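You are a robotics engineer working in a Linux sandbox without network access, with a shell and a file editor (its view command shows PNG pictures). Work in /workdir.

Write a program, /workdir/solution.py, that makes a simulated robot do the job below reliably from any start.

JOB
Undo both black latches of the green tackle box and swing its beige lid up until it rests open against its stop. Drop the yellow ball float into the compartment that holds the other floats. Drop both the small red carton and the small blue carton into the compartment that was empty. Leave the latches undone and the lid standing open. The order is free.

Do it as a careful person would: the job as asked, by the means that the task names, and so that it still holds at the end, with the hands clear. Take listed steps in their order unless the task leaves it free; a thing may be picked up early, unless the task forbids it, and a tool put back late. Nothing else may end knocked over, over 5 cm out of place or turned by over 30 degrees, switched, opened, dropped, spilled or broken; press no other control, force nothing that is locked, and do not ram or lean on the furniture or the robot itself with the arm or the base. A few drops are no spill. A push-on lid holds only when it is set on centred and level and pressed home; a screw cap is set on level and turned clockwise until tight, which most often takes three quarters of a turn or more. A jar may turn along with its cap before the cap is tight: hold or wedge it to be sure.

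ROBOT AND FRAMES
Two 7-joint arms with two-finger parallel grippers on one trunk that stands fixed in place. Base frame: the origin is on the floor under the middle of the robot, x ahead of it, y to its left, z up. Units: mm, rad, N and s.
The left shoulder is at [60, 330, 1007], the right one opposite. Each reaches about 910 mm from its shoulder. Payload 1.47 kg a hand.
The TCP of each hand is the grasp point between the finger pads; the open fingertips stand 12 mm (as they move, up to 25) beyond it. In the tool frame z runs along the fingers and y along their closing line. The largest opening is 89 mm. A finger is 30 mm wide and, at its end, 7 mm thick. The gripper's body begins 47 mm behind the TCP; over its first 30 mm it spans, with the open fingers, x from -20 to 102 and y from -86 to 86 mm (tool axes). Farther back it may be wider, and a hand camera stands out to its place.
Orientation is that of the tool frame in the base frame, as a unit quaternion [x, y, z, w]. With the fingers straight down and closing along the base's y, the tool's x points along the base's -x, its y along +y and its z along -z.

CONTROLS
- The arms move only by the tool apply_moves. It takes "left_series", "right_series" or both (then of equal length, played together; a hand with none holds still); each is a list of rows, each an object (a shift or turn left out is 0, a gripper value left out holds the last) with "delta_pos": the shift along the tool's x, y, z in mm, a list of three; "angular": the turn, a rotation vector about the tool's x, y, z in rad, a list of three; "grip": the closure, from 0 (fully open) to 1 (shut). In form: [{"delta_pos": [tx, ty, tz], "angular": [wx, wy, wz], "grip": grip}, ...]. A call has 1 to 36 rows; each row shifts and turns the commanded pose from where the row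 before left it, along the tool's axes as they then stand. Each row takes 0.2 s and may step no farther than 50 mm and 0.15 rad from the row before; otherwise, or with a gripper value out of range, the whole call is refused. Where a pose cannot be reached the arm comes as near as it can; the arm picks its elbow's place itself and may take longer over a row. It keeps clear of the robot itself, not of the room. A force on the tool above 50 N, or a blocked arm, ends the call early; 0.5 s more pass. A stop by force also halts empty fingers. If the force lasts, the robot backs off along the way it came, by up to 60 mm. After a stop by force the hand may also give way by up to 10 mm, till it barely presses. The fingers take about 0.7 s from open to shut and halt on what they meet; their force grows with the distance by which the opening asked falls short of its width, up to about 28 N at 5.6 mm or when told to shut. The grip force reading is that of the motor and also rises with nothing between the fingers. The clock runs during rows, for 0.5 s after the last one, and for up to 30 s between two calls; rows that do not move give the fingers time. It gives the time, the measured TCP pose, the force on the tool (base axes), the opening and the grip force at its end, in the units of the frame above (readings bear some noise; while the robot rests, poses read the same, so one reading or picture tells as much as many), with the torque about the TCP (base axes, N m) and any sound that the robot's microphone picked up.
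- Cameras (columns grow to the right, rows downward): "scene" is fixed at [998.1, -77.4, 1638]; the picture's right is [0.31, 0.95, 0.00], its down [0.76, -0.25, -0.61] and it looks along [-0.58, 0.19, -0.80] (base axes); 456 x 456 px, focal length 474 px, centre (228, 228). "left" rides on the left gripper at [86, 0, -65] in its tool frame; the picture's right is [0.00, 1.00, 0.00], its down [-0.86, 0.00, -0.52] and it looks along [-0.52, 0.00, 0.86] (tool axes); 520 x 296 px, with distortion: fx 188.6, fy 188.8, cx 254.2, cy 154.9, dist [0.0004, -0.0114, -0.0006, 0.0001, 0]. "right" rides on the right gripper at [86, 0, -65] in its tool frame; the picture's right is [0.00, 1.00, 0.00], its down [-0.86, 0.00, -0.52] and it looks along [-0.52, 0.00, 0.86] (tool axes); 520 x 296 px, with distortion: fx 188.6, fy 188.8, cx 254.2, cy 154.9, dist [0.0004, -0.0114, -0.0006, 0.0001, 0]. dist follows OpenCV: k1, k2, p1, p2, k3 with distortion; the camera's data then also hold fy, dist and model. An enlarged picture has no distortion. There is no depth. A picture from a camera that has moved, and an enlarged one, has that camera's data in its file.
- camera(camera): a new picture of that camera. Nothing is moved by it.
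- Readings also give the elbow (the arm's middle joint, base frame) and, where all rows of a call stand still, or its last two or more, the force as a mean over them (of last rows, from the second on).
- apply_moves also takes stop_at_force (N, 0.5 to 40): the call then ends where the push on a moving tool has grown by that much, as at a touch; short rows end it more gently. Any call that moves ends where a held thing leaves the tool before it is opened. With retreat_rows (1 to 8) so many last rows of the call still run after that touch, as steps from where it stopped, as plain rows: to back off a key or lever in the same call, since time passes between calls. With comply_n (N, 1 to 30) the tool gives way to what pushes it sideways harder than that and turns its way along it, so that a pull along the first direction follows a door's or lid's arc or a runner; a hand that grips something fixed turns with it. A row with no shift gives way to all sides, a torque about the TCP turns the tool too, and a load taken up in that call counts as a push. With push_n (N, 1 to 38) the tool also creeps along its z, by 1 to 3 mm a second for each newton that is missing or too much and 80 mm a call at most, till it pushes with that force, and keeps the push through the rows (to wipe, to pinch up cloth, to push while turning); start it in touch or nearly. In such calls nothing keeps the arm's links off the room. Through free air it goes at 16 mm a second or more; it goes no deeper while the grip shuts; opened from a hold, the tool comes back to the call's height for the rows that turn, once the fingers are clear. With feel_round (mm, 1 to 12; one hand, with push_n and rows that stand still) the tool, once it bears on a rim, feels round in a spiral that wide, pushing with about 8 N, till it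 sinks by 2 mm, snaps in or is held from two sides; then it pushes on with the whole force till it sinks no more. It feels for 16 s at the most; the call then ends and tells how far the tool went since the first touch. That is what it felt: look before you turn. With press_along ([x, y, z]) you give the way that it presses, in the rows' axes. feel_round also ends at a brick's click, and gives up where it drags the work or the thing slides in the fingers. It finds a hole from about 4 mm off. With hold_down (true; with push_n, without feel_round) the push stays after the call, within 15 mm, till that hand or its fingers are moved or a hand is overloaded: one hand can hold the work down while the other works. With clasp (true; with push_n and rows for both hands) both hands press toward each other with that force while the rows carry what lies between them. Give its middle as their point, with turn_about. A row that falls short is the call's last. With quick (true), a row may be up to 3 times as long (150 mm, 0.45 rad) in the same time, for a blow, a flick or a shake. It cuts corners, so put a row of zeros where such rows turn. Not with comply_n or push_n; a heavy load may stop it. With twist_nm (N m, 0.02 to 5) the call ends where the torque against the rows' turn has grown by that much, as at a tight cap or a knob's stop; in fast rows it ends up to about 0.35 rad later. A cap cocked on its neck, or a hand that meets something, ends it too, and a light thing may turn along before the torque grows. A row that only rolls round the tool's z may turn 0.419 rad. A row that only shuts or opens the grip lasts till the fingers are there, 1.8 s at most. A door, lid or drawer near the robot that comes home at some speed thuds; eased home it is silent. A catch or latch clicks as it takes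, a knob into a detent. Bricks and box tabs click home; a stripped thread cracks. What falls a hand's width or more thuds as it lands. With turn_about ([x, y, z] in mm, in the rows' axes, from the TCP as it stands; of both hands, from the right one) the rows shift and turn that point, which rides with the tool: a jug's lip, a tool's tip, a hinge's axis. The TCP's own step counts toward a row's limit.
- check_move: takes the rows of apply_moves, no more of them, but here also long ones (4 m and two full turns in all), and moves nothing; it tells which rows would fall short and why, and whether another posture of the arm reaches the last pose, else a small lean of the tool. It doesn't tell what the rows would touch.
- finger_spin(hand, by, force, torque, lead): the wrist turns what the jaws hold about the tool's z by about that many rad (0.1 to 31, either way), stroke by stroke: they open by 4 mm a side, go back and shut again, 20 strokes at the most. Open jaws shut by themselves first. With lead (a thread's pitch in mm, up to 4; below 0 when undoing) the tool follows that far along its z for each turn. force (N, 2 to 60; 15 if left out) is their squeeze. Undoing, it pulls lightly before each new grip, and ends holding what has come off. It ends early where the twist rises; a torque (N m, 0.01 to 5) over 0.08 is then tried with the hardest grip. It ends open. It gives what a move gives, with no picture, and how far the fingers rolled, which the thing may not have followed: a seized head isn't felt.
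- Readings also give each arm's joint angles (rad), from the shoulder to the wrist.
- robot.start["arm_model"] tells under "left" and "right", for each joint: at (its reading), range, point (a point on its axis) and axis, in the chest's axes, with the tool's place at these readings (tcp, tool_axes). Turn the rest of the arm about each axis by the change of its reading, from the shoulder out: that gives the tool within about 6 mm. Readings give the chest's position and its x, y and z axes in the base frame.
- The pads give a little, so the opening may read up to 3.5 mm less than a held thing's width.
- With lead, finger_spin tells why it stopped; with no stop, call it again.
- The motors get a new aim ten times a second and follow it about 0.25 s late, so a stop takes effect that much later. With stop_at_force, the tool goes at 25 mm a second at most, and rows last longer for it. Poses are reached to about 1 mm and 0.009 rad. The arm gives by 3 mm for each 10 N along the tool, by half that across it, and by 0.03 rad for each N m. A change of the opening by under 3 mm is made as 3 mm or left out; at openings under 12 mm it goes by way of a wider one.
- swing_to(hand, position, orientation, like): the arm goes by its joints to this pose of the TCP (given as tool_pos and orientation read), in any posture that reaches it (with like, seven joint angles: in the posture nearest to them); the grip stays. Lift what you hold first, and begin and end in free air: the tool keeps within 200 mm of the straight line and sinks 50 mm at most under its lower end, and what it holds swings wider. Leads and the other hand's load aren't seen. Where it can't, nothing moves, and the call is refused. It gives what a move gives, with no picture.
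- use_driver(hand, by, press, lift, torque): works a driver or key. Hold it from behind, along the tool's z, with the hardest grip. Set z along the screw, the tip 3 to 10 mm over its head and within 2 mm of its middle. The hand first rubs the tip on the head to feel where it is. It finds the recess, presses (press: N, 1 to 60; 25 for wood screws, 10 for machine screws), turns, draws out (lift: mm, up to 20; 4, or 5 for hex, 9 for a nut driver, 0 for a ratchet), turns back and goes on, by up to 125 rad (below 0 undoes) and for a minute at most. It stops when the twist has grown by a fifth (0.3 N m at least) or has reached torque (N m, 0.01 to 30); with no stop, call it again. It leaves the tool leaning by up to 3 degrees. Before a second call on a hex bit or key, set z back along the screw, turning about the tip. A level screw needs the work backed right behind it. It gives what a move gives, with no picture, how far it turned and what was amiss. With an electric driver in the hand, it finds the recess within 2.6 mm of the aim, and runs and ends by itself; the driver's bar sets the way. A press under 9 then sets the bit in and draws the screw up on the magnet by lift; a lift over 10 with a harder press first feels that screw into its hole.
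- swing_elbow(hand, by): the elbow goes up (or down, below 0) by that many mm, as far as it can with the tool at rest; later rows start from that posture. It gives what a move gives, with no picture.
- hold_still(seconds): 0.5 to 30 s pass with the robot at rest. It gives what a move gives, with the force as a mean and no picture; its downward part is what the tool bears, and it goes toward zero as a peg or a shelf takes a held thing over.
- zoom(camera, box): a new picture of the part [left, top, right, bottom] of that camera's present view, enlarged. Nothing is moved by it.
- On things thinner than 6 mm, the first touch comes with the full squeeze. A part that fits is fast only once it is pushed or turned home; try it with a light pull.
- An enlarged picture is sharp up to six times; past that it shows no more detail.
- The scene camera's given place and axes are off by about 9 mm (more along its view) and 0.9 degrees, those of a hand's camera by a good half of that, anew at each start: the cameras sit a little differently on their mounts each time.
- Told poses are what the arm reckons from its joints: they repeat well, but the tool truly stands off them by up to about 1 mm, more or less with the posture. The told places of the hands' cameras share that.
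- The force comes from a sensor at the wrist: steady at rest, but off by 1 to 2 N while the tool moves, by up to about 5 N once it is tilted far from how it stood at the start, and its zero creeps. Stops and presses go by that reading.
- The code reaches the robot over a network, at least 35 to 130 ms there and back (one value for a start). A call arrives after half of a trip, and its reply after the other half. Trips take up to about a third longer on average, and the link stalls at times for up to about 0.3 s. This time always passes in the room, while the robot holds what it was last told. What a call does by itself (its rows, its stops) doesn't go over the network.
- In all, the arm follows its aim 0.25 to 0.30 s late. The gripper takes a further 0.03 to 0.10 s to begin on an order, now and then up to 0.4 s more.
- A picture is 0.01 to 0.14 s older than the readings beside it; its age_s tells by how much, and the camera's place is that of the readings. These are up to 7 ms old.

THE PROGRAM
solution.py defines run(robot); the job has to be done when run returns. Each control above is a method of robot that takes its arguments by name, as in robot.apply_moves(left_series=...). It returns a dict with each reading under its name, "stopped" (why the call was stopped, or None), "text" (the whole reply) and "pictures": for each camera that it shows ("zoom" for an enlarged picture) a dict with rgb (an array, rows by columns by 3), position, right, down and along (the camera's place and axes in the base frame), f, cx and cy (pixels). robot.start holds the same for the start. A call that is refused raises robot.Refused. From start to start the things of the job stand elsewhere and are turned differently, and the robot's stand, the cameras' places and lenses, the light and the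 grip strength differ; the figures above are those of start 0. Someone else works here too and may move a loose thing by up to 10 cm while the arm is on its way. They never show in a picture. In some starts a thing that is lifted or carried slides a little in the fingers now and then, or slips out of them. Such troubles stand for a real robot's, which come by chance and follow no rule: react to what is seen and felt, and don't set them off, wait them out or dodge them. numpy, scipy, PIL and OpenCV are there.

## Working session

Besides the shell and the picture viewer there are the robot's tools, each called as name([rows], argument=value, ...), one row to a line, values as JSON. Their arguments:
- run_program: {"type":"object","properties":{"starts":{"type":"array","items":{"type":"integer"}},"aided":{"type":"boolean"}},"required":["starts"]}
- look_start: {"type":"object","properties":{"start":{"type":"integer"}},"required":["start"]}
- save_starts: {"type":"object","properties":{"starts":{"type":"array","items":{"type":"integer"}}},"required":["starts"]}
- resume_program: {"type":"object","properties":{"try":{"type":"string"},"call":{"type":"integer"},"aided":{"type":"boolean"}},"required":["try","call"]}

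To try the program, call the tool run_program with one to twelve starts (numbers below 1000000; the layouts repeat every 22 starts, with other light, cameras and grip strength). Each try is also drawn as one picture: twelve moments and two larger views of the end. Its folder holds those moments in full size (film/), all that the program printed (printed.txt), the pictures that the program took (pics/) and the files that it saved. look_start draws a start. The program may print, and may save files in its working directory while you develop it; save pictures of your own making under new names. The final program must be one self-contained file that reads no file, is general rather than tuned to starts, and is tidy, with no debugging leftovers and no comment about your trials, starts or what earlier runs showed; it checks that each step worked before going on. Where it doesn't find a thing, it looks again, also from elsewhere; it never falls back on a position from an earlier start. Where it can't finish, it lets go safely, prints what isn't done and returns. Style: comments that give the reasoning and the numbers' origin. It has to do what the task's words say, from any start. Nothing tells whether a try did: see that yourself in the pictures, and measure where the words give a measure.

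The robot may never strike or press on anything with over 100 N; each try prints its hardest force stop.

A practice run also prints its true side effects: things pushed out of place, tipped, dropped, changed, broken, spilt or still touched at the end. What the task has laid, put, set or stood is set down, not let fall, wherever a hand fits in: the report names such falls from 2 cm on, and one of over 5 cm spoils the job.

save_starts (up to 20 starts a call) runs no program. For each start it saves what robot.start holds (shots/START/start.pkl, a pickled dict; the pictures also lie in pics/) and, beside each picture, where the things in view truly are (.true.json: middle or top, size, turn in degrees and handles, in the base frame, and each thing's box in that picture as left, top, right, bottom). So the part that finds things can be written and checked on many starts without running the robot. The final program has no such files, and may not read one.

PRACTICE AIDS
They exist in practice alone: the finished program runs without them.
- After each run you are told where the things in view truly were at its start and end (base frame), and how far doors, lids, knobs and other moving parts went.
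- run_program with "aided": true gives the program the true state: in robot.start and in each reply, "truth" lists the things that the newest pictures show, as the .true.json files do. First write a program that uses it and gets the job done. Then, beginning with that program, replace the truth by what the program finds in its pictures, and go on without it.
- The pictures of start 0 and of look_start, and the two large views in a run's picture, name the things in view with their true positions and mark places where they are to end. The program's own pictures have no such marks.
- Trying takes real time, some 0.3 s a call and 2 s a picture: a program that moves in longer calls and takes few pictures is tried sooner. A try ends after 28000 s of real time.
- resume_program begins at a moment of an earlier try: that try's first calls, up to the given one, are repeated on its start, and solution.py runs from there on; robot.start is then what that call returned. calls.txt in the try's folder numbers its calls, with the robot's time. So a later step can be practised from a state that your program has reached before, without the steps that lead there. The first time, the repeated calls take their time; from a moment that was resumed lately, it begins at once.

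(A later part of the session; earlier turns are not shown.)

```bash
cd /workdir && grep -v seen runs/015_start0/log.txt | cut -c1-220 | sed -n 6,62p; grep BOX runs/015_start0/log.txt | cut -c1-150 | sed -n 5,12p
```

```text
   23 #13   mv l 21 [399.5, 329.9, 1107.4] F [-0.1, -0.2, 0.4] w 88.7 0.1 
   25 #15   mv r 9 [520.1, 46.5, 1038.8] F [0.4, 0.4, 0.4] w 88.7 0.0 
   30 #18   mv r 16 [635.3, -63.9, 1067.1] F [0.0, 0.0, 0.4] w 88.7 0.1 
   34 #21   mv r 20 [473.2, 47.3, 1042.1] F [-0.3, -0.2, 0.2] w 88.7 0.1 
   34 #22 CAL True [645.  50. 770.] [651.5  48.5 759.3] [array([-0.6,  0.1, -5.2,  0. ,  0.2, -0.1]), array([-6.1,  0.5,  2.6, -0.4,  0.3,  0.1])]
   51 #24   mv r 22 [399.6, -330.3, 1106.8] F [0.2, 0.5, 0.2] w 88.7 0.1 
   53 #26   mv l 8 [581.4, 75.5, 1007.0] F [-0.1, 0.2, 0.1] w 88.7 0.1 
   53 #27 BOX True [650.2  47.3 759.3] 0.2 lid 0.0 latch [5, 15] | true [-0.0, -0.0, -0.0] hinge err [ 0.2 -2.3 -0.7]
   53 #27 >> undo_latch
   56 #29   mv l 8 [398.9, 330.5, 1106.9] F [-0.2, 1.0, 0.1] w 88.7 0.0 
   62 #31   mv r 25 [675.3, 87.0, 901.8] F [0.1, 0.2, 0.3] w 0.0 22.8 
   63 #32   mv r 1 [675.4, 87.2, 862.3] F [-0.1, 0.0, 0.1] w 0.0 22.7 
   64 #33   mv r 1 [675.5, 87.4, 852.2] F [0.4, 0.2, 0.9] w 0.0 22.4 ['stopped in row 1 (right hand): the force on the tool changed by as much as was asked; the commanded pose now l']
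   66 #34   mv r 6 [677.6, 88.6, 851.4] F [-8.8, -6.4, 28.6] w 0.0 22.6 
   69 #36   mv l 8 [576.9, 120.4, 1006.1] F [0.2, -0.1, -0.4] w 0.0 22.2 
   69 #37 BOX True [653.1  49.  759.3] 0.2 lid 0.0 latch [5, 20] | true [-0.0, -0.0, -0.0] hinge err [ 1.1 -2.7 -0.7]
   69 #37 >> pull_latch
   70 #39   mv l 3 [599.8, 144.3, 886.4] F [-0.1, -0.3, -0.2] w 0.0 21.5 
   72 #40   mv l 1 [600.4, 144.8, 863.0] F [0.2, 0.2, 0.0] w 0.0 22.8 
   73 #41   mv l 1 [600.3, 145.3, 857.8] F [0.6, -0.1, 1.2] w 0.0 21.7 ['stopped in row 1 (left hand): the force on the tool changed by as much as was asked; the commanded pose now li']
   77 #42   mv l 14 [548.9, 143.4, 858.3] F [0.1, 0.0, -0.1] w 0.0 22.5 
   79 #43   mv l 6 [534.4, 142.9, 843.4] F [0.6, -0.4, 2.6] w 0.0 22.1 
   80 #44   mv l 2 [533.5, 143.4, 902.3] F [0.1, 0.0, 0.0] w 0.0 22.3 
   81 #46   mv l 3 [582.6, 120.7, 1007.4] F [-0.1, 0.3, 0.1] w 0.0 22.6 
   81 #47 BOX True [653.4  49.6 759.3] 0.3 lid 0.0 latch [5, 20] | true [-0.0, 80.0, -0.0] hinge err [ 0.4 -2.  -0.7]
   81 #47 >> pull_latch
   83 #49   mv l 3 [602.4, 143.0, 886.9] F [0.0, -0.3, 0.1] w 0.0 23.1 
   84 #50   mv l 1 [602.2, 143.2, 863.9] F [-0.2, 0.0, -0.1] w 0.0 23.1 
   85 #51   mv l 1 [601.8, 143.4, 857.7] F [0.4, -0.6, 1.4] w 0.0 21.8 ['stopped in row 1 (left hand): the force on the tool changed by as much as was asked; the commanded pose now li']
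   89 #52   mv l 15 [549.3, 144.7, 857.7] F [-0.1, -0.1, 0.3] w 0.0 23.4 
   91 #53   mv l 6 [534.9, 144.7, 843.5] F [1.0, -0.1, 3.5] w 0.0 22.1 
   92 #54   mv l 2 [534.2, 144.5, 902.3] F [0.0, 0.1, 0.1] w 0.0 22.9 
   93 #56   mv l 3 [580.1, 120.9, 1005.6] F [-0.1, 0.2, -0.2] w 0.0 22.9 
   93 #57 BOX True [654.2  50.3 759.3] 0.2 lid 0.0 latch [5, 20] | true [-0.0, 80.0, -0.0] hinge err [ 1.2 -1.5 -0.7]
   95 #58   mv r 2 [676.1, 88.5, 895.3] F [-0.2, 0.0, 0.1] w 0.0 22.6 
  100 #60   mv r 25 [401.8, -331.2, 1108.1] F [0.0, -0.2, 0.0] w 0.0 22.8 
  102 #62   mv l 2 [583.4, 76.5, 1005.0] F [0.1, 0.3, 0.2] w 88.7 0.1 
  102 #63 BOX True [652.8  49.3 759.3] 0.2 lid 0.0 latch [5, 15] | true [-0.0, 80.0, 0.0] hinge err [ 0.8 -2.3 -0.7]
  102 #63 >> undo_latch
  105 #65   mv l 8 [398.7, 330.1, 1105.2] F [-0.2, 0.4, -0.4] w 88.7 0.0 
  111 #67   mv r 25 [677.2, 89.9, 901.5] F [0.0, 0.2, -0.2] w 0.0 22.4 
  113 #68   mv r 1 [677.8, 89.7, 862.9] F [-0.1, 0.0, 0.2] w 0.0 23.0 
  114 #69   mv r 1 [677.1, 90.0, 852.2] F [0.0, 0.0, 1.2] w 0.0 22.8 ['stopped in row 1 (right hand): the force on the tool changed by as much as was asked; the commanded pose now l']
  116 #70   mv r 6 [679.6, 91.9, 851.6] F [-8.4, -6.3, 28.4] w 0.0 22.6 
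  119 #72   mv l 8 [579.8, 122.0, 1006.9] F [-0.1, 0.2, 0.2] w 0.0 18.6 
  119 #73 BOX True [656.   51.6 759.3] 0.2 lid 0.0 latch [5, 20] | true [-0.0, 80.0, -0.0] hinge err [ 1.  -2.1 -0.7]
  119 #73 >> pull_latch
  121 #75   mv l 3 [603.1, 145.1, 886.2] F [-0.2, -0.2, 0.4] w 0.0 18.6 
  122 #76   mv l 1 [602.3, 146.3, 863.2] F [0.0, 0.4, 0.0] w 0.0 18.8 
  123 #77   mv l 1 [603.3, 146.3, 857.6] F [1.0, 0.0, 1.4] w 0.0 21.4 ['stopped in row 1 (left hand): the force on the tool changed by as much as was asked; the commanded pose now li']
  126 #78   mv l 14 [551.1, 145.6, 858.6] F [-0.1, -0.2, 0.0] w 0.0 18.5 
  128 #79   mv l 6 [536.9, 145.3, 843.4] F [0.5, 0.2, 1.8] w 0.0 21.5 
  130 #80   mv l 2 [536.6, 144.8, 901.8] F [-0.1, 0.1, 0.0] w 0.0 19.1 
  132 #82   mv l 3 [584.3, 121.3, 1007.8] F [0.3, 0.0, -0.1] w 0.0 19.0 
  132 #83 BOX True [656.8  51.7 759.3] 0.1 lid 0.0 latch [5, 20] | true [-0.0, 80.0, -0.0] hinge err [ 0.8 -2.  -0.7]
  132 #83 >> pull_latch
  133 #85   mv l 3 [604.9, 144.2, 887.0] F [0.2, -0.1, 0.1] w 0.0 18.8 
  102 #63 BOX True [652.8  49.3 759.3] 0.2 lid 0.0 latch [5, 15] | true [-0.0, 80.0, 0.0] hinge err [ 0.8 -2.3 -0.7]
  119 #73 BOX True [656.   51.6 759.3] 0.2 lid 0.0 latch [5, 20] | true [-0.0, 80.0, -0.0] hinge err [ 1.  -2.1 -0.7]
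  132 #83 BOX True [656.8  51.7 759.3] 0.1 lid 0.0 latch [5, 20] | true [-0.0, 80.0, -0.0] hinge err [ 0.8 -2.  -0.7]
  144 #93 BOX True [656.7  52.3 759.3] 0.2 lid 0.0 latch [5, 15] | true [-0.0, 80.0, -0.0] hinge err [ 0.7 -2.5 -0.7]
  154 #99 BOX True [654.4  50.4 759.3] 0.2 lid 0.0 latch [0, 5] | true [-0.0, 80.0, 0.0] hinge err [ 0.4 -1.3 -0.7]
  170 #109 BOX True [657.1  52.  759.3] 0.2 lid 0.0 latch [5, 20] | true [-0.0, 80.0, -0.0] hinge err [ 0.1 -1.7 -0.7]
  183 #119 BOX True [657.6  52.5 759.3] 0.1 lid 0.0 latch [5, 20] | true [-0.0, 80.0, -0.0] hinge err [ 0.6 -2.4 -0.7]
  197 #129 BOX True [658.   52.8 759.3] 0.1 lid 0.0 latch [5, 20] | true [-0.0, 80.0, -0.0] hinge err [-0.  -2.1 -0.7]
```

```bash
cd /workdir && ls && wc -l src/* && cat src/a_geometry.py
```

```text
dev
lst.py
m.png
m0.png
m1.png
m2.png
m4.png
pics
runs
shots
solution.py
src
start0
  246 src/a_geometry.py
  370 src/b_vision.py
  248 src/c_hand.py
  447 src/d_job.py
 1311 total
"""Open the tackle box and put the yellow float and the two cartons into it.

The hand cameras find the box, and their mounts are calibrated on its lid. One hand pins the
light box down while the other pulls a latch off. The lid is swung up by its tab. Each loose
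thing is then looked at closely, gripped lightly and set down on the floor of its compartment.
Every step is checked in a new picture and repeated if it did not work.

Lengths are in mm, angles in degrees, forces in N.
"""
import heapq
from functools import lru_cache
from itertools import islice, product

import cv2
import numpy as np
from scipy.ndimage import gaussian_filter1d, map_coordinates
from scipy.optimize import least_squares, minimize
from scipy.spatial.transform import Rotation


class Trouble(Exception):
    """A step did not work; the text tells why."""


# ------------------------------------------------------------------------------------ geometry

UP = np.array([0.0, 0.0, 1.0])
DOWN = np.diag([-1.0, 1.0, -1.0])  # tool axes with the fingers down, closing along y


def turn(x=0.0, y=0.0, z=0.0):
    """The matrix of a rotation vector."""
    return cv2.Rodrigues(np.radians([x, y, z], dtype=float))[0]


def angle_between(axes, other):
    return np.degrees(Rotation.from_matrix(axes.T @ other).magnitude())


class Frame:
    """A place with axes; a @ b is the frame that stands at b within a."""

    def __init__(self, place=(0, 0, 0), axes=np.eye(3)):
        self.place = np.array(place, float)
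        self.axes = axes

    def __matmul__(self, other):
        return Frame(self.out(other.place), self.axes @ other.axes)

    def out(self, points):
        return np.asarray(points) @ self.axes.T + self.place

    def into(self, points):
        return (np.asarray(points) - self.place) @ self.axes

    def inverse(self):
        return Frame(self.into([0, 0, 0]), self.axes.T)

    def shifted(self, by):
        return Frame(self.place + by, self.axes)

    def backed(self, by):
        """A tool pose drawn back along its fingers."""
        return self.shifted(-by * self.axes[:, 2])

    def heading(self):
        return np.degrees(np.arctan2(self.axes[1, 0], self.axes[0, 0]))


def level(x, y, z, heading):
    return Frame((x, y, z), turn(z=heading))


class Solid:
    """A cuboid of the given half sizes, grown by a radius (a ball if the sizes are nil)."""

    def __init__(self, frame, half, radius=0.0):
        self.frame, self.half, self.radius = frame, np.array(half, float), radius

    def within(self, frame):
        return Solid(frame @ self.frame, self.half, self.radius)

    def corners(self):
        return self.frame.out(np.array(list(product((-1, 1), repeat=3))) * (self.half + self.radius))

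    def distance(self, points):
        beyond = np.abs(self.frame.into(points)) - self.half
        return np.linalg.norm(np.maximum(beyond, 0), axis=-1) - self.radius

    def surface(self, spacing):
        """Points that cover the surface."""
        size = self.half + self.radius
        steps = [np.linspace(-1, 1, int(np.ceil(2 * s / spacing)) + 1) for s in size]
        cube = np.stack(np.meshgrid(*steps), -1).reshape(-1, 3)
        shell = cube[np.abs(cube).max(1) == 1]
        round_part = self.radius * shell / np.linalg.norm(shell, axis=1, keepdims=True)
        return self.frame.out(shell * self.half + round_part)

    def hides(self, eye, points, margin):
        """Which sight lines from the eye to the points pass through it (the slab test)."""
        start = self.frame.into(eye)
        way = self.frame.into(points) - start + 1e-9
        size = self.half + self.radius + margin
        one, other = (-size - start) / way, (size - start) / way
        enter, leave = np.minimum(one, other).max(-1), np.maximum(one, other).min(-1)
        return (enter < leave) & (enter < 1) & (enter > 0)


def block(x, y, z):
    """The solid that fills these three ranges."""
    ranges = np.array([x, y, z], float)
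    return Solid(Frame(ranges.mean(1)), np.ptp(ranges, axis=1) / 2)


class Space:
    """Distances to a set of solids, kept in a grid so that many poses can be tried quickly."""

    CELL = 2.0
    FAR = 14.0  # more room than this is of no further use

    def __init__(self, frame, solids):
        self.frame = frame
        solids = [solid.within(frame.inverse()) for solid in solids]
        corners = np.concatenate([solid.corners() for solid in solids])
        self.low = corners.min(0) - self.FAR - self.CELL
        self.grid = np.full(self.cells(corners.max(0) + self.FAR) + 2, self.FAR, np.float32)
        for solid in solids:
            first = self.cells(solid.corners().min(0) - self.FAR)
            last = self.cells(solid.corners().max(0) + self.FAR)
            part = tuple(slice(a, b + 1) for a, b in zip(first, last))
            points = np.moveaxis(np.mgrid[part], 0, -1) * self.CELL + self.low
            self.grid[part] = np.minimum(self.grid[part], solid.distance(points))

    def cells(self, points):
        return np.rint((points - self.low) / self.CELL).astype(np.int32)

    def gap(self, points):
        """The least distance to any solid for each cloud in points (..., n, 3)."""
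        cells = np.moveaxis(self.cells(self.frame.into(points)), -1, 0)
        return self.grid.take(np.ravel_multi_index(cells, self.grid.shape, mode="clip")).min(-1)


# ------------------------------------------------------------------------------- the gripper

FULL_OPENING = 88.7  # the reading of the open gripper
CAMERA_PLACE = np.array([86.0, 0.0, -65.0])  # in the tool frame, from the robot's data sheet


def tip_length(opening):
    """How far the fingertips stand beyond the TCP: they swing on 55 mm links, from 12 to 25."""
    return np.sqrt(55.0 ** 2 - (opening / 2 - 9.0) ** 2) - 30.0


def finger_solids(opening):
    """Pads, their backing and the outer links of both fingers, as measured on the gripper."""
    face, tip = opening / 2, tip_length(opening)
    openings = (0, 44, 62, FULL_OPENING)
    knuckle = np.array([0, np.interp(opening, openings, (51, 70, 76, 85)),
                        np.interp(opening, openings, (-36, -48, -54, -67))])
    finger = [block((-15, 15), (face, face + 7), (tip - 39, tip)),
              block((-9, 9), (face, face + 13), (tip - 45, tip - 8)),
              block((-13, 13), (face + 4, face + 16), (tip - 51, tip - 39))]
    for start, end in (([0, face + 14, tip - 41], knuckle), (knuckle, [0, 50, -85])):
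        way = np.subtract(end, start)
        link = block((-9, 9), (0, np.linalg.norm(way)), (-10, 0))
        finger.append(link.within(Frame(start, turn(x=np.degrees(np.arctan2(way[2], way[1]))))))
    return finger + [solid.within(Frame(axes=turn(z=180))) for solid in finger]


HAND_BODY = [block((-28, 28), (-50, 50), (-80, -46)),  # palm
             block((-37, 37), (-50, 50), (-150, -80)),  # motor housing
             block((-57, -30), (-16, 16), (-116, -79)),  # connector box
             block((72, 106), (-15, 15), (-97, -65)),  # camera
             block((33, 72), (-15, 15), (-125, -90)),  # its strut
             block((-45, 45), (-45, 45), (-260, -150))]  # wrist


@lru_cache(maxsize=None)
def hand_points(opening):
    """The hand's surface; the fingers densely enough that no wall passes between the points."""
    return np.concatenate([solid.surface(7) for solid in finger_solids(opening)]
                          + [solid.surface(18) for solid in HAND_BODY])


# ------------------------------------------------------------------------------------ the box
# Sizes as measured on the box. Its frame lies on the table under its middle; x runs from the
# latches to the hinge.

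HALF_DEPTH, HALF_WIDTH, RIM, FLOOR, WALL = 85.0, 155.0, 62.0, 4.0, 4.0
LID_TOP = 70.0
HINGE = (87.0, 0.0, RIM)
LID_STOP = 104.0  # the angle at which the lid rests against its stop
TAB_REACH, TAB_WIDTH = 181.0, 60.0  # from the hinge to the middle of the lid's tab; its width
LATCH_PIVOT_X, LATCH_Y, LATCH_PIVOT_Z = -89.0, 95.0, 43.0
LATCH_STOP = 80.0  # the angle of a latch that is folded right out
BAYS = (-102.0, 0.0, 102.0)  # y of the three compartments' middles
BAY_HALF = np.array([81.0, 49.0])


class Box:
    def __init__(self, frame):
        self.frame = frame
        self.lid = 0.0
        self.latches = {1: 0.0, -1: 0.0}  # by side: 1 is the left one

    def hinge(self, angle):
        return self.frame @ Frame(HINGE, turn(y=angle))

    def lid_solids(self, angle):
        plate = block((-172, -2), (-HALF_WIDTH, HALF_WIDTH), (0, LID_TOP - RIM))
        tab = block((-189, -172), (-TAB_WIDTH / 2, TAB_WIDTH / 2), (2, LID_TOP - RIM))
        return [solid.within(self.hinge(angle)) for solid in (plate, tab)]

    def latch_solids(self, side, angle):
        """A latch is a T: an upright plate, and a cap that reaches over the lid."""
        pivot = self.frame @ Frame((LATCH_PIVOT_X, side * LATCH_Y, LATCH_PIVOT_Z), turn(y=-angle))
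        plate, cap = block((-2, 2), (-17, 17), (-3, 32)), block((-11, 11), (-17, 17), (28, 32))
        return [solid.within(pivot) for solid in (plate, cap)]

    def wall_solids(self):
        depth, width, height = (-HALF_DEPTH, HALF_DEPTH), (-HALF_WIDTH, HALF_WIDTH), (0, RIM)
        walls = [block((x, x + WALL), width, height) for x in (-HALF_DEPTH, BAY_HALF[0])]
        walls += [block(depth, (y, y + WALL), height)
                  for y in (-HALF_WIDTH, *(bay + BAY_HALF[1] for bay in BAYS))]
        walls += [block((-93, -HALF_DEPTH), (y - 24, y + 24), (37, 49))  # the latches' bearings
                  for y in (-LATCH_Y, LATCH_Y)]
        return [solid.within(self.frame) for solid in walls]

    def solids(self):
        solids = self.wall_solids() + self.lid_solids(self.lid)
        for side, angle in self.latches.items():
            solids += self.latch_solids(side, angle)
        return solids

    def bay_at(self, point):
        """The compartment that lies under a point, or None."""
        x, y, _ = self.frame.into(point)
        if abs(x) > HALF_DEPTH or abs(y) > HALF_WIDTH:
            return None
        return min(BAYS, key=lambda bay: abs(bay - y))

    def ground_at(self, point):
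        """The height of the table, or of the box's floor, under a point."""
        return self.frame.place[2] + (0.0 if self.bay_at(point) is None else FLOOR)
```

```bash
cd /workdir && cat src/b_vision.py
```

```text
# ------------------------------------------------------------------------------------- seeing
# Colours are judged by log(red / green) and log(blue / green), after a white balance on the
# grey room: shade does not change these. The limits lie about midway between the table (0, 0)
# and the colour, which is given beside each.

def beige(red, blue):  # (0.0, -0.17)
    return (np.abs(red) < 0.11) & (blue < -0.08) & (blue > -0.35)


def green(red, blue):  # (-0.25, -0.15)
    return (red < -0.10) & (blue < 0.06)


def yellow(red, blue):  # (0.1, -1.6)
    return (np.abs(red) < 0.3) & (blue < -0.6)


def carton_red(red, blue):  # (0.9, -0.15), paler where the white print blurs into it
    return (red > 0.33) & (blue > -0.55)


def carton_blue(red, blue):  # (-0.7, 0.5)
    return (red < -0.2) & (blue > 0.17)


def float_paint(red, blue):  # any strong warm colour: red, orange, yellow
    return red - blue > 0.6


def tints(rgb):
    logs = np.log(rgb + 3.0)  # the offset keeps the grain of black pixels from counting as colour
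    return logs[..., 0] - logs[..., 1], logs[..., 2] - logs[..., 1]


class Eye:
    """What is learnt about one camera: its colour cast and how it sits on its mount."""

    def __init__(self, data):
        rgb = data["rgb"].reshape(-1, 3).astype(float)
        rgb = rgb[(rgb.min(1) > 30) & (rgb.max(1) < 245)]
        self.white = np.median(rgb / rgb[:, 1:2], axis=0)
        self.mount = np.zeros(6)  # shift and turn in the camera's own axes
        self.doubt = 10.0  # how far a sight line may be off at the fingers


class Picture:
    def __init__(self, data, eye, screens=()):
        """screens: solids that ride with the camera and hide part of the room."""
        self.eye, self.screens = eye, list(screens)
        self.rgb = (data["rgb"] / eye.white).astype(np.float32)
        self.told = Frame(data["position"], np.column_stack([data["right"], data["down"], data["along"]]))
        self.focal = np.array([data["f"], data.get("fy", data["f"])])
        self.centre = np.array([data["cx"], data["cy"]]) - 0.5  # as an array index
        self.dist = np.array(data.get("dist", np.zeros(5)), float)

    def camera(self, mount=None):
        mount = self.eye.mount if mount is None else mount
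        return self.told @ Frame(mount[:3], turn(*mount[3:]))

    def pixels(self, points, mount=None):
        local = self.camera(mount).into(points)
        # The lens formula holds only near the field of view; clipped points still land outside it.
        x, y = (np.clip(local[..., i] / np.maximum(local[..., 2], 1.0), -1.7, 1.7) for i in (0, 1))
        k1, k2, p1, p2, k3 = self.dist
        r = x * x + y * y
        gain = 1 + r * (k1 + r * (k2 + r * k3))
        bent = np.stack([x * gain + 2 * p1 * x * y + p2 * (r + 2 * x * x),
                         y * gain + 2 * p2 * x * y + p1 * (r + 2 * y * y)], -1)
        return bent * self.focal + self.centre

    def on_plane(self, pixels, height):
        """Where the sight lines through these pixels meet a level plane."""
        pixels = np.asarray(pixels, float)
        bent = ((pixels - self.centre) / self.focal).reshape(-1, 1, 2)
        flat = cv2.undistortPoints(bent, np.eye(3), self.dist).reshape(pixels.shape)
        camera = self.camera()
        rays = np.concatenate([flat, np.ones_like(flat[..., :1])], -1) @ camera.axes.T
        return camera.place + rays * (height - camera.place[2]) / np.minimum(rays[..., 2:], -1e-3)

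    def sees(self, points, solids=()):
        pixels = self.pixels(points)
        seen = np.all((pixels > 1) & (pixels < np.array(self.rgb.shape[1::-1]) - 2), axis=-1)
        for solid in self.screens:
            seen &= ~solid.hides(self.camera().place, points, self.eye.doubt)
        for solid in solids:
            seen &= ~solid.hides(self.camera().place, points, 0.5)
        return seen

    def colours(self, points):
        """The colours at a two-dimensional array of points."""
        return cv2.remap(self.rgb, self.pixels(points).astype(np.float32), None, cv2.INTER_LINEAR)

    def votes(self, points, colour, solids=()):
        """1 where a point has the colour, -1 where it has not, 0 where it cannot be seen."""
        return np.where(colour(*tints(self.colours(points))), 1.0, -1.0) * self.sees(points, solids)


def plane(xs, ys, height):
    """A two-dimensional array of points; rows follow x."""
    x, y = np.meshgrid(xs, ys, indexing="ij")
    return np.stack([x, y, np.full(x.shape, float(height))], -1)


def search_box(pictures, table_heights, is_open):
    """The box's rough frame, or None: the best box-sized rectangle in a view from above."""
    colour, rise = (green, RIM) if is_open else (beige, LID_TOP)
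    cell, band = 5.0, 20.0
    xs, ys = np.arange(300, 1000, cell), np.arange(-600, 600, cell)  # all that the arms reach
    around = plane(np.arange(-200, 201, cell), np.arange(-200, 201, cell), 0)
    best, best_score = None, 0.4  # a perfect match scores 1
    for table in table_heights:
        votes = sum(picture.votes(plane(xs, ys, table + rise), colour) for picture in pictures)
        votes = np.sign(votes).astype(np.float32)
        for heading in range(-40, 41, 4):
            beyond = (np.abs(around @ turn(z=heading))[..., :2] - (HALF_DEPTH, HALF_WIDTH)).max(-1)
            inside, ring = beyond < 0, (beyond >= 0) & (beyond < band)
            scores = cv2.filter2D(votes, -1, (inside / inside.sum() - ring / ring.sum()) / 2)
            i, j = np.unravel_index(scores.argmax(), scores.shape)
            if scores[i, j] > best_score:
                best, best_score = level(xs[i], ys[j], table, heading), scores[i, j]
    return best


def outline_marks(picture, frame, is_open, reach):
    """Short pieces of the box's outline, and where the picture shows each of them.

    The outline is that of the lid or, once that is up, of the green body. Returns the pieces'
    middles (box frame), the pixels, the outward directions in the picture and how many pieces
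    are in view. reach is how many pixels to either side are searched.
    """
    along = np.arange(-135.0, 136, 15)
    front = along[(np.abs(along) > 40) & (np.abs(np.abs(along) - LATCH_Y) > 27)]  # no tab or latch
    pieces = np.array([(HALF_DEPTH, y, 1, 0) for y in along] + [(-HALF_DEPTH, y, -1, 0) for y in front]
                      + [(x, side * HALF_WIDTH, 0, side) for x in np.arange(-67.5, 68, 15) for side in (1, -1)])
    # A side that faces the camera adds its lower edge to the outline, any other its upper one.
    facing = np.sum((frame.into(picture.camera().place)[:2] - pieces[:, :2]) * pieces[:, 2:], axis=1) > 0
    low, high = (0.0, RIM) if is_open else (RIM, LID_TOP)
    middles = np.column_stack([pieces[:, :2], np.where(facing, low, high)])
    ways = np.column_stack([-pieces[:, 3], pieces[:, 2], np.zeros(len(pieces))])
    points = frame.out(middles[:, None] + ways[:, None] * np.linspace(-7, 7, 9)[:, None])
    pixels, seen = picture.pixels(points), picture.sees(points).all(1)
    normals = (pixels[:, -1] - pixels[:, 0])[:, ::-1] * (1, -1)
    normals /= np.linalg.norm(normals, axis=1, keepdims=True) + 1e-9
    normals *= np.sign(np.sum((pixels[:, 4] - picture.pixels(frame.place + high * UP)) * normals, 1))[:, None]

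    offsets = np.arange(-reach - 3, reach + 3.1, 0.25)
    across = (pixels[:, :, None] + normals[:, None, None] * offsets[:, None])[..., ::-1]
    profiles = np.stack([map_coordinates(picture.rgb[..., c], np.moveaxis(across, -1, 0), mode="nearest").mean(1)
                         for c in range(3)], -1)
    if reach > 2:  # far off, only the box's own colour tells its edge from others
        tint = profiles[..., 1] - profiles[..., 0 if is_open else 2]
        slopes = -gaussian_filter1d(tint, 4, axis=1, order=1)
    else:  # close by, the whole contrast is sharper
        slopes = np.linalg.norm(gaussian_filter1d(profiles, 2, axis=1, order=1), axis=-1)
    slopes, offsets = slopes[:, 12:-12], offsets[12:-12]
    found = offsets[slopes.argmax(1)]
    good = seen & (np.abs(found) < reach) & (slopes.max(1) > 0.25)  # a grey level per pixel
    return middles[good], (pixels[:, 4] + normals * found[:, None])[good], normals[good], seen.sum()


def fit_box(pictures, guess, is_open, calibrate=False):
    """The box's frame to about a millimetre, or None if the outline is not where guessed.

    With calibrate, the table's height and the cameras' mounts are fitted too: a mount error
    turns with the hand, so pictures from different sides tell it apart from the box's place.
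    """
    eyes = list({id(picture.eye): picture.eye for picture in pictures}.values())
    values = np.concatenate([guess.place, [guess.heading()]] + [eye.mount for eye in eyes])
    mount_spread = np.tile([6, 6, 6, 0.6, 0.6, 0.6], len(eyes))  # from the robot's data sheet
    free = np.arange(len(values)) if calibrate else np.array([0, 1, 3])

    def misses(trial):
        values[free] = trial
        frame, mounts = level(*values[:4]), values[4:].reshape(-1, 6)
        return [np.sum((picture.pixels(frame.out(middles), mounts[eyes.index(picture.eye)]) - found) * normals, 1)
                for picture, (middles, found, normals, _) in zip(pictures, marks)]

    for reach in (14, 8, 4, 2, 1.5):
        marks = [outline_marks(picture, level(*values[:4]), is_open, reach) for picture in pictures]
        if sum(len(mark[0]) for mark in marks) < 12:
            return None
        best = least_squares(lambda trial: np.concatenate(misses(trial) + [0.3 * values[4:] / mount_spread]),
                             values[free], loss="soft_l1", f_scale=0.4).x
        agree = np.abs(np.concatenate(misses(best))) < 1.0
        for eye, mount in zip(eyes, values[4:].reshape(-1, 6)):
            eye.mount = mount.copy()
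    on_ends = np.abs(np.concatenate([mark[0][:, 1] for mark in marks])) == HALF_WIDTH
    if agree.sum() < 0.6 * sum(mark[3] for mark in marks) or min(sum(agree & on_ends), sum(agree & ~on_ends)) < 5:
        return None
    return level(*values[:4])


def covered(picture, solids):
    """The pixels that these solids would cover."""
    canvas = np.zeros(picture.rgb.shape[:2], np.uint8)
    for solid in solids:
        hull = cv2.convexHull(np.rint(picture.pixels(solid.corners()) * 16).astype(np.int32))
        cv2.fillConvexPoly(canvas, hull, 1, shift=4)
    return canvas > 0


def best_angle(picture, votes, solids_at, angles):
    """The angle at which a hinged part would cover the most votes."""
    return angles[np.argmax([votes[covered(picture, solids_at(angle))].sum() for angle in angles])]


def lid_angle(picture, box):
    rows, columns = picture.rgb.shape[:2]
    pixels = plane(np.arange(rows), np.arange(columns), 0)[..., 1::-1]
    clear = picture.sees(picture.on_plane(pixels, box.frame.place[2]))
    votes = np.where(beige(*tints(cv2.blur(picture.rgb, (3, 3)))), 1, -1) * clear
    return best_angle(picture, votes, box.lid_solids, np.arange(0.0, 115))


def latch_angle(picture, box, side):
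    """A latch is under half as bright as the table before it; dark green tells nothing."""
    ahead = box.frame.out(plane(np.arange(-160, -125, 3), side * LATCH_Y + np.arange(-60, 60, 3), 0))
    dark = picture.rgb.mean(2) < 0.55 * np.median(picture.colours(ahead).mean(2))
    votes = np.where(dark, ~green(*tints(picture.rgb)), -1)
    return best_angle(picture, votes, lambda angle: box.latch_solids(side, angle), np.arange(0, LATCH_STOP + 1, 5))


class Thing:
    """A loose thing: its colour, the ways it can lie, and where it was last seen."""

    def __init__(self, name, colour, shapes):
        self.name, self.colour, self.shapes = name, colour, shapes
        self.solid, self.match = None, 0.0


BALL_RADIUS, BALL_STEM = 15.0, 7.0  # the floats, as measured
BALL = [Solid(Frame(), (0, 0, 0), BALL_RADIUS)]
CARTON = [Solid(Frame(), half) for half in ((26, 18, 10), (26, 10, 18), (18, 10, 26))]  # 52 x 36 x 20


def blobs(picture, thing, table):
    """The places of patches that have a thing's colour and roughly its size."""
    mask = cv2.morphologyEx(thing.colour(*tints(picture.rgb)).astype(np.uint8), cv2.MORPH_CLOSE, np.ones((3, 3)))
    size = 2 * np.linalg.norm(thing.shapes[0].half) + 2 * thing.shapes[0].radius
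    places = []
    for contour in cv2.findContours(mask, cv2.RETR_EXTERNAL, cv2.CHAIN_APPROX_SIMPLE)[0]:
        middle, radius = cv2.minEnclosingCircle(contour)
        place = picture.on_plane(middle, table + 12)
        across = 2 * radius * picture.camera().into(place)[2] / picture.focal[0]
        if radius > 2 and 0.45 * size < across < 1.8 * size and picture.sees(place):
            places.append(place)
    return places


class Patch:
    """A thing's patch of colour round a point, against which outlines are tried."""

    CELL, CELLS = 0.6, 200  # a square of 120 mm that faces the camera

    def __init__(self, picture, colour, point, solids):
        self.eye = picture.camera().place
        sight = point - self.eye
        self.depth = np.linalg.norm(sight)
        self.face = Frame(self.eye, Rotation.align_vectors([sight], [UP])[0].as_matrix())
        steps = (np.arange(self.CELLS) - self.CELLS / 2) * self.CELL
        points = self.face.out(plane(steps, steps, self.depth))
        # Only what lies nearer than the thing can hide it.
        upper = self.eye + (points - self.eye) * (point[2] + 5 - self.eye[2]) / (points[..., 2:] - self.eye[2])
        self.seen = picture.sees(upper, solids)
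        colours = picture.colours(points)
        painted = colour(*tints(colours)) & picture.sees(points)
        painted = cv2.morphologyEx(painted.astype(np.uint8), cv2.MORPH_OPEN, np.ones((3, 3)))
        labels = cv2.connectedComponents(cv2.dilate(painted, np.ones((7, 7))))[1] * painted
        near = np.hypot(*np.meshgrid(steps, steps)) < 24
        counts = np.bincount(labels[near], minlength=2)[1:]
        cells = np.argwhere(labels == 1 + counts.argmax())
        self.middle = self.face.out([*(cells.mean(0) - self.CELLS / 2) * self.CELL, self.depth]) if len(cells) else point
        # Wood and cork pass for red at a stretch; a part of the true paint passes even if paled.
        paled = colour(*(0.6 * tint for tint in tints(colours)))
        self.vivid = len(cells) > 0 and paled[tuple(cells.T)].mean() > 0.2
        self.seen |= painted > 0
        self.filled = self.fill(cells) & self.seen  # the things are convex: this closes up their print

    def fill(self, cells):
        canvas = np.zeros((self.CELLS, self.CELLS), np.uint8)
        if len(cells):
            cv2.fillConvexPoly(canvas, cv2.convexHull(np.rint(cells[:, ::-1] * 16).astype(np.int32)), 1, shift=4)
        return canvas > 0

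    def match(self, points):
        """Overlap over union between the patch and the outline of these points, 0 to 1."""
        local = self.face.into(points)
        outline = self.fill(local[:, :2] / local[:, 2:] * self.depth / self.CELL + self.CELLS / 2)
        # What is hidden counts a little against it: a mere corner is no good evidence.
        union = np.count_nonzero((outline | self.filled) & self.seen) + 0.25 * np.count_nonzero(outline & ~self.seen)
        return np.count_nonzero(outline & self.filled) / (union + 1)


def climb(score, start, steps):
    """The values near start that score best, and that score."""
    simplex = np.vstack([start, start + np.diag(steps)])
    found = minimize(lambda values: -score(values), start, method="Nelder-Mead",
                     options={"initial_simplex": simplex, "xatol": 0.2, "fatol": 0.002})
    return found.x, -found.fun


def fit_thing(picture, thing, point, box):
    """How a thing lies near a point: its solid, and how well that matches the picture."""
    patch = Patch(picture, thing.colour, point, box.solids())
    sight = patch.middle - patch.eye
    best, best_match = None, 0.0
    for shape in thing.shapes if patch.vivid else ():
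        points = shape.surface(5 if shape.radius else 100)
        height = box.ground_at(point) + shape.half[2] + shape.radius
        x, y, _ = patch.eye + sight * (height - patch.eye[2]) / sight[2]

        def score(values):
            return patch.match(level(values[0], values[1], height, values[2]).out(points))

        heading = max(range(0, 180, 10), key=lambda angle: score((x, y, angle)))
        (x, y, heading), match = climb(score, np.array([x, y, heading]), (3, 3, 6))
        if match > best_match:
            best, best_match = shape.within(level(x, y, height, heading)), match
    return best, best_match


def sightings(picture, thing, box):
    """(match, solid) for all that looks like the thing within the arms' reach, the best first."""
    places = [place for place in blobs(picture, thing, box.frame.place[2])
              if 300 < place[0] < 900 and abs(place[1]) < 700]
    fits = [fit_thing(picture, thing, place, box)[::-1] for place in places]
    return sorted((fit for fit in fits if fit[0] > 0), key=lambda fit: -fit[0])


def fit_load(picture, thing, pose, load):
    """How a thing sits between the pads now (tool frame), and how well that matches.

    Flat pads leave it free only to slide along them and to tilt about the closing line.
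    """
    patch = Patch(picture, thing.colour, pose.out(load.frame.place), [])

    def slid(values):
        return Solid(Frame(load.frame.place + (values[0], 0, values[1]), turn(y=values[2]) @ load.frame.axes),
                     load.half, load.radius)

    def score(values):  # the small cost leaves alone what the picture does not show
        points = pose.out(slid(values).surface(5 if load.radius else 100))
        return patch.match(points) - 0.002 * np.abs(values).sum()

    values, match = climb(score, np.zeros(3), (4, 4, 8))
    return slid(values), match


def bay_contents(picture, box, bay):
    """The floats in a compartment as solids, and the share of its floor that is not bare."""
    xs, ys = np.arange(-BAY_HALF[0], BAY_HALF[0] + 1), bay + np.arange(-BAY_HALF[1], BAY_HALF[1] + 1)
    inner = box.frame.out(plane(xs[6:-6], ys[6:-6], FLOOR + 5))
    bare = picture.votes(inner, green, box.wall_solids())
    taken = cv2.morphologyEx((bare < 0).astype(np.uint8), cv2.MORPH_OPEN, np.ones((5, 5)))

    points = box.frame.out(plane(xs, ys, FLOOR + BALL_RADIUS))
    paint = (picture.votes(points, float_paint, box.wall_solids()) > 0).astype(np.float32)
    disc = cv2.getStructuringElement(cv2.MORPH_ELLIPSE, (int(2 * BALL_RADIUS) + 1,) * 2).astype(np.float32)
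    floats = []
    while True:
        cover = cv2.filter2D(paint, -1, disc / disc.sum(), borderType=cv2.BORDER_CONSTANT)
        if cover.max() < 0.4:  # a float on its side still shows half a disc of paint
            return floats, taken.sum() / max(1, np.count_nonzero(bare))
        row, column = np.unravel_index(cover.argmax(), cover.shape)
        cv2.circle(paint, (int(column), int(row)), int(BALL_RADIUS) + 5, 0, -1)
        solid, _ = fit_thing(picture, Thing("float", float_paint, BALL), points[row, column], box)
        if solid is not None:
            floats.append(solid)
```

```bash
cd /workdir && cat src/c_hand.py
```

```text
# ------------------------------------------------------------------------------------ the arms

MAX_ROWS, ROW_STEP, ROW_TURN = 36, 45.0, 8.0  # a little under the limits of apply_moves
TOUCH = 3.0  # the least push that stands clear of the force reading's 1 to 2 N of error


class Dropped(Trouble):
    """What the hand held has left it."""


def tool_axes(spin, lean=(0.0, 0.0)):
    """Fingers down, spun about the vertical, then leant so that they point along lean (x, y)."""
    return turn(x=lean[1], y=-lean[0]) @ turn(z=spin) @ DOWN


class Hand:
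    def __init__(self, robot, name):
        self.robot, self.name = robot, name
        self.side = 1 if name == "left" else -1
        self.shoulder = np.add(robot.start["chest position"], robot.start["arm_model"][name]["point"][0])
        self.rest = Frame(self.shoulder + (340, 0, 100), tool_axes(45 * self.side))  # clear of the other arm
        self.eye = Eye(robot.start["pictures"][name])
        self.load = None  # the solid that it holds, in the tool frame
        self.read(robot.start)
        self.aim = self.pose  # rows count from the commanded pose, which is not reported

    def read(self, reply):
        axes = Rotation.from_quat(reply[self.name + "_orientation"]).as_matrix()
        self.pose = Frame(reply[self.name + "_tool_pos"], axes)
        self.opening = reply[self.name + "_gripper_width"]
        self.force = np.array(reply[self.name + "_wrist_force"])

    def send(self, rows, **how):
        reply = self.robot.apply_moves(**{self.name + "_series": rows}, **how)
        self.read(reply)
        return reply["stopped"]

    def solids(self):
        return [solid.within(self.pose) for solid in finger_solids(self.opening) + HAND_BODY]

    def points(self, opening):
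        cloud = hand_points(round(opening))
        return cloud if self.load is None else np.concatenate([cloud, self.load.surface(6)])

    def attitude(self, axes):
        """Lean (x, y) and spin as tool_axes takes them. The spin is counted within the wrist's own
        range (see least_spin), so that a turn from one attitude to another never crosses its stop."""
        flat = axes[:2, 2]
        lean = flat / (np.linalg.norm(flat) + 1e-12) * np.degrees(np.arccos(np.clip(-axes[2, 2], -1, 1)))
        spin = Frame(axes=turn(x=lean[1], y=-lean[0]).T @ axes @ DOWN).heading()
        middle = 120 * self.side
        return np.array([*lean, (spin - middle + 180) % 360 - 180 + middle])

    def outward(self, point):
        """The level direction from the shoulder; fingers that lean this way reach farther."""
        way = (point - self.shoulder)[:2]
        return way / np.linalg.norm(way)

    def least_spin(self, places):
        """By the arm's model, the wrist is 7 degrees from its stop when the hand's camera is on the
        shoulder's side. From there the left hand spins to the left, the right one to the right."""
        way = places - self.shoulder
        return self.side * np.degrees(np.arctan2(way[..., 1], way[..., 0])) + 5

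    def may_reach(self, places, axes):
        """A quick guess, which check_move has to confirm. By the arm's model the wrist lies 247
        behind the TCP and 76 to the side, and 649 from the shoulder at the most."""
        wrist = places - 247 * axes[:, 2] - self.shoulder
        along = wrist @ axes[:, 2]
        across = np.linalg.norm(wrist - along[..., None] * axes[:, 2], axis=-1)
        spun = self.side * self.attitude(axes)[2] - self.least_spin(places)
        return (np.hypot(along, across - 76) < 636) & (spun > 0) & (spun < 270)

    def steps(self, way, step, swing):
        """The poses from the present aim through those of way, in steps of at most this size."""
        poses = [self.aim]
        for goal in way:
            start, first = poses[-1].place, self.attitude(poses[-1].axes)
            shift, change = goal.place - start, self.attitude(goal.axes) - first
            count = max(np.linalg.norm(shift) / step, (np.hypot(*change[:2]) + abs(change[2])) / swing)
            for share in np.linspace(0, 1, int(count) + 2)[1:]:
                *lean, spin = first + share * change
                poses.append(Frame(start + share * shift, tool_axes(spin, lean)))
        return poses

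    def rows(self, way, step, swing):
        poses = self.steps(way, step, swing)
        moves = [before.inverse() @ after for before, after in zip(poses, poses[1:])]
        return [{"delta_pos": move.place.tolist(), "angular": Rotation.from_matrix(move.axes).as_rotvec().tolist()}
                for move in moves]

    def reaches(self, *way):
        rows = self.rows(way, 250, 30)
        try:
            return "every row is in reach" in self.robot.check_move(**{self.name + "_series": rows})["text"]
        except self.robot.Refused:
            return False

    def move(self, *way, step=ROW_STEP, opening=None, touch=None):
        """Go through these poses. Returns whether a push of touch newtons ended the move."""
        rows = self.rows(way, step, ROW_TURN)
        if opening is not None:
            rows[0]["grip"] = float(np.clip(1 - opening / FULL_OPENING, 0, 1))
        how = {} if touch is None else {"stop_at_force": touch}
        for first in range(0, len(rows), MAX_ROWS):
            stopped = self.send(rows[first:first + MAX_ROWS], **how)
            if stopped:
                break
        off = np.linalg.norm(self.pose.place - way[-1].place)
        arrived = not stopped and off < 2.5 and angle_between(self.pose.axes, way[-1].axes) < 1.2
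        self.aim = way[-1] if arrived else self.pose
        if stopped and "left the tool" in stopped:
            raise Dropped(f"it slipped out of the {self.name} hand")
        if stopped and (touch is None or "as much as was asked" not in stopped):
            raise Trouble(f"the {self.name} arm was stopped: {stopped}")
        if not stopped and off > 45:  # less than that is the give of an arm that has been pressing
            raise Trouble(f"the {self.name} arm fell {off:.0f} mm short")
        return bool(stopped)

    def grip(self, opening):
        self.send([{"grip": float(np.clip(1 - opening / FULL_OPENING, 0, 1))}])

    def photo(self, others=()):
        data = self.robot.camera(camera=self.name)["pictures"][self.name]
        fingers = [solid.within(self.pose) for solid in finger_solids(self.opening)]
        return Picture(data, self.eye, fingers + list(others))

    def viewpoint(self, target, distance, spin, lean):
        """The pose that shows a target in the part of the picture above the fingers, which is
        about 20 degrees off their direction."""
        axes = tool_axes(spin, lean)
        return Frame(target - axes @ (turn(y=-20) @ UP * distance + CAMERA_PLACE), axes)


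# ------------------------------------------------------------------------- choosing the grips

ROOMY, TIGHT = 8.0, 2.0  # clearances: places are known to about 2 mm, so 8 is as good as any
RELEASE = 8.0  # how far the fingers open to let go
CARRY_RISE = RIM + 25  # how high the underside of a carried thing stays


def cheapest_first(options, judge):
    """Yield results in order of cost, judging no more options than needed.

    options are (cost, arguments); judge(*arguments) gives (further cost, result) or None.
    """
    heap = [(cost, number, False, arguments) for number, (cost, arguments) in enumerate(options)]
    heapq.heapify(heap)
    while heap:
        cost, number, judged, item = heapq.heappop(heap)
        if judged:
            yield item
        elif verdict := judge(*item):
            heapq.heappush(heap, (cost + verdict[0], number, True, verdict[1]))


def cramp(gap):
    """The cost of a narrow clearance; one unit of cost is about 8 degrees of lean."""
    return np.where(gap < TIGHT, np.inf, 1.5 * np.maximum(0, ROOMY - gap))


class Grasp:
    def __init__(self, pose, width, opening, way_out):
        self.pose, self.width, self.opening, self.way_out = pose, width, opening, way_out
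        self.ready = pose.backed(60)

    def shift(self, by):
        self.pose, self.way_out = self.pose.shifted(by), [pose.shifted(by) for pose in self.way_out]


def way_out_from(solid, box):
    """The shifts that lift a thing to the carrying height, out from under a latch if need be."""
    column = solid.surface(6) + np.arange(0, 60, 6)[:, None, None] * UP
    latches = [part for side, angle in box.latches.items() for part in box.latch_solids(side, angle)]
    out = np.zeros(3)
    while box.bay_at(solid.frame.place) is None and min(part.distance(column + out).min() for part in latches) < 4:
        out -= 5 * box.frame.axes[:, 0]
    top = out + (box.frame.place[2] + CARRY_RISE - solid.corners()[:, 2].min()) * UP
    return [out + 3 * UP, top] if out.any() else [top]


def grasps(hand, solid, box, space):
    """Ways to grip a thing, the plainest and roomiest first."""
    size = solid.half + solid.radius
    ground = solid.frame.place[2] - size[2]
    shifts = way_out_from(solid, box)
    sweep = np.concatenate([np.linspace(a, b, 8) for a, b in zip([np.zeros(3)] + shifts, shifts)])

    def judge(flat, width, pitch, roll, slide, slack):
        axes, shut, wide = flat @ turn(y=pitch) @ turn(x=roll), round(width), round(width + 2 * slack)
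        # The tips go 10 mm past the thing's middle, but stay 3.5 mm off the ground.
        pose = Frame(solid.frame.place + slide * flat[:, 0], axes).backed(tip_length(shut) - 10)
        short = max(0, (ground + 3.5 - pose.out(hand_points(shut))[:, 2].min()) / -axes[2, 2])
        pose = pose.backed(short)
        if short > (6 if solid.radius else 13) or not hand.may_reach(pose.place, axes):
            return None
        way_in = pose.out(hand_points(wide)) - np.arange(0, 61, 12)[:, None, None] * axes[:, 2]
        gap = min(space.gap(way_in).min(), space.gap(pose.out(hand_points(shut)) + sweep[:, None]).min())
        if gap < TIGHT:
            return None
        return float(cramp(gap)), Grasp(pose, width, wide, [pose.shifted(shift) for shift in shifts])

    options = []
    for spin in range(0, 360, 15 if solid.radius else 90):
        flat = solid.frame.axes @ turn(z=spin) @ DOWN
        length, width = 2 * (size[:2] if spin % 180 == 0 else size[1::-1])
        turning = abs(hand.attitude(flat)[2] - 90 * hand.side) / 120
        slides = [slide for slide in (0, 6, -6, 12, -12) if abs(slide) <= length / 2 - 9]
        for pitch, roll, slide, slack in product((0, 12, -12, 24, -24, 36, -36), (0, 15, -15) if solid.radius else (0,),
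                                                 slides, (9, 5)):
            cost = turning + width / 16 + abs(pitch) / 8 + abs(roll) / 5 + abs(slide) / 3 + (9 - slack) * 0.75
            options.append((cost, (flat, width, pitch, roll, slide, slack)))
    return cheapest_first(options, judge)


def landings(hand, load, width, box, bay, space, leave_room):
    """Poses in which to let go of a load in a compartment, the best first.

    The open linkage is wider than a compartment, so the fingers must close roughly along it.
    Walls and neighbours all stand on the floor: where the last pose is clear, so is the way down.
    With leave_room the load goes to the far end, since another is to follow.
    """
    spots = plane(np.arange(-64, 65, 4), bay + np.arange(-32, 33, 4), FLOOR).reshape(-1, 3)
    wish = 0.13 * (64 - spots[:, 0]) if leave_room else 0.005 * np.abs(spots[:, 0])
    spots = box.frame.out(spots)
    upright = load.frame.axes.T  # tool axes in which the load lies as it lay before
    surface, fingers = load.surface(6) - load.frame.place, hand_points(round(width + RELEASE)) - load.frame.place

    def judge(spin, lean, fall):
        axes = turn(x=lean[1], y=-lean[0]) @ turn(z=spin) @ upright
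        body, cloud = surface @ axes.T, fingers @ axes.T
        middles = spots + (fall - min(body[:, 2].min(), cloud[:, 2].min() - 2)) * UP
        places = middles - axes @ load.frame.place
        cost = np.where(hand.may_reach(places, axes), wish, np.inf)
        gap = space.gap(middles[:, None] + body)
        fit = np.isfinite(cost + cramp(gap))
        gap[fit] = np.minimum(gap[fit], space.gap(middles[fit, None] + cloud))
        cost += cramp(gap) - 0.05 * gap + 0.05 * Space.FAR
        return (cost.min(), Frame(places[cost.argmin()], axes)) if np.isfinite(cost.min()) else None

    ways = [hand.outward(spots.mean(0)), *(box.frame.axes[:2, :2] @ way for way in ((1, 0), (0, 1), (0, -1)))]
    leans = [np.zeros(2)] + [way * angle for way in ways for angle in (8, 16, 24)]
    along = box.frame.heading() + 90 * hand.side - hand.attitude(upright)[2]
    options = [(abs(skew) / 30 + np.linalg.norm(lean) / 8 + (fall - 1) / 4, (along + skew, lean, fall))
               for skew, lean, fall in product(range(-45, 46, 15), leans, (1, 7, 13))]
    return cheapest_first(options, judge)
```

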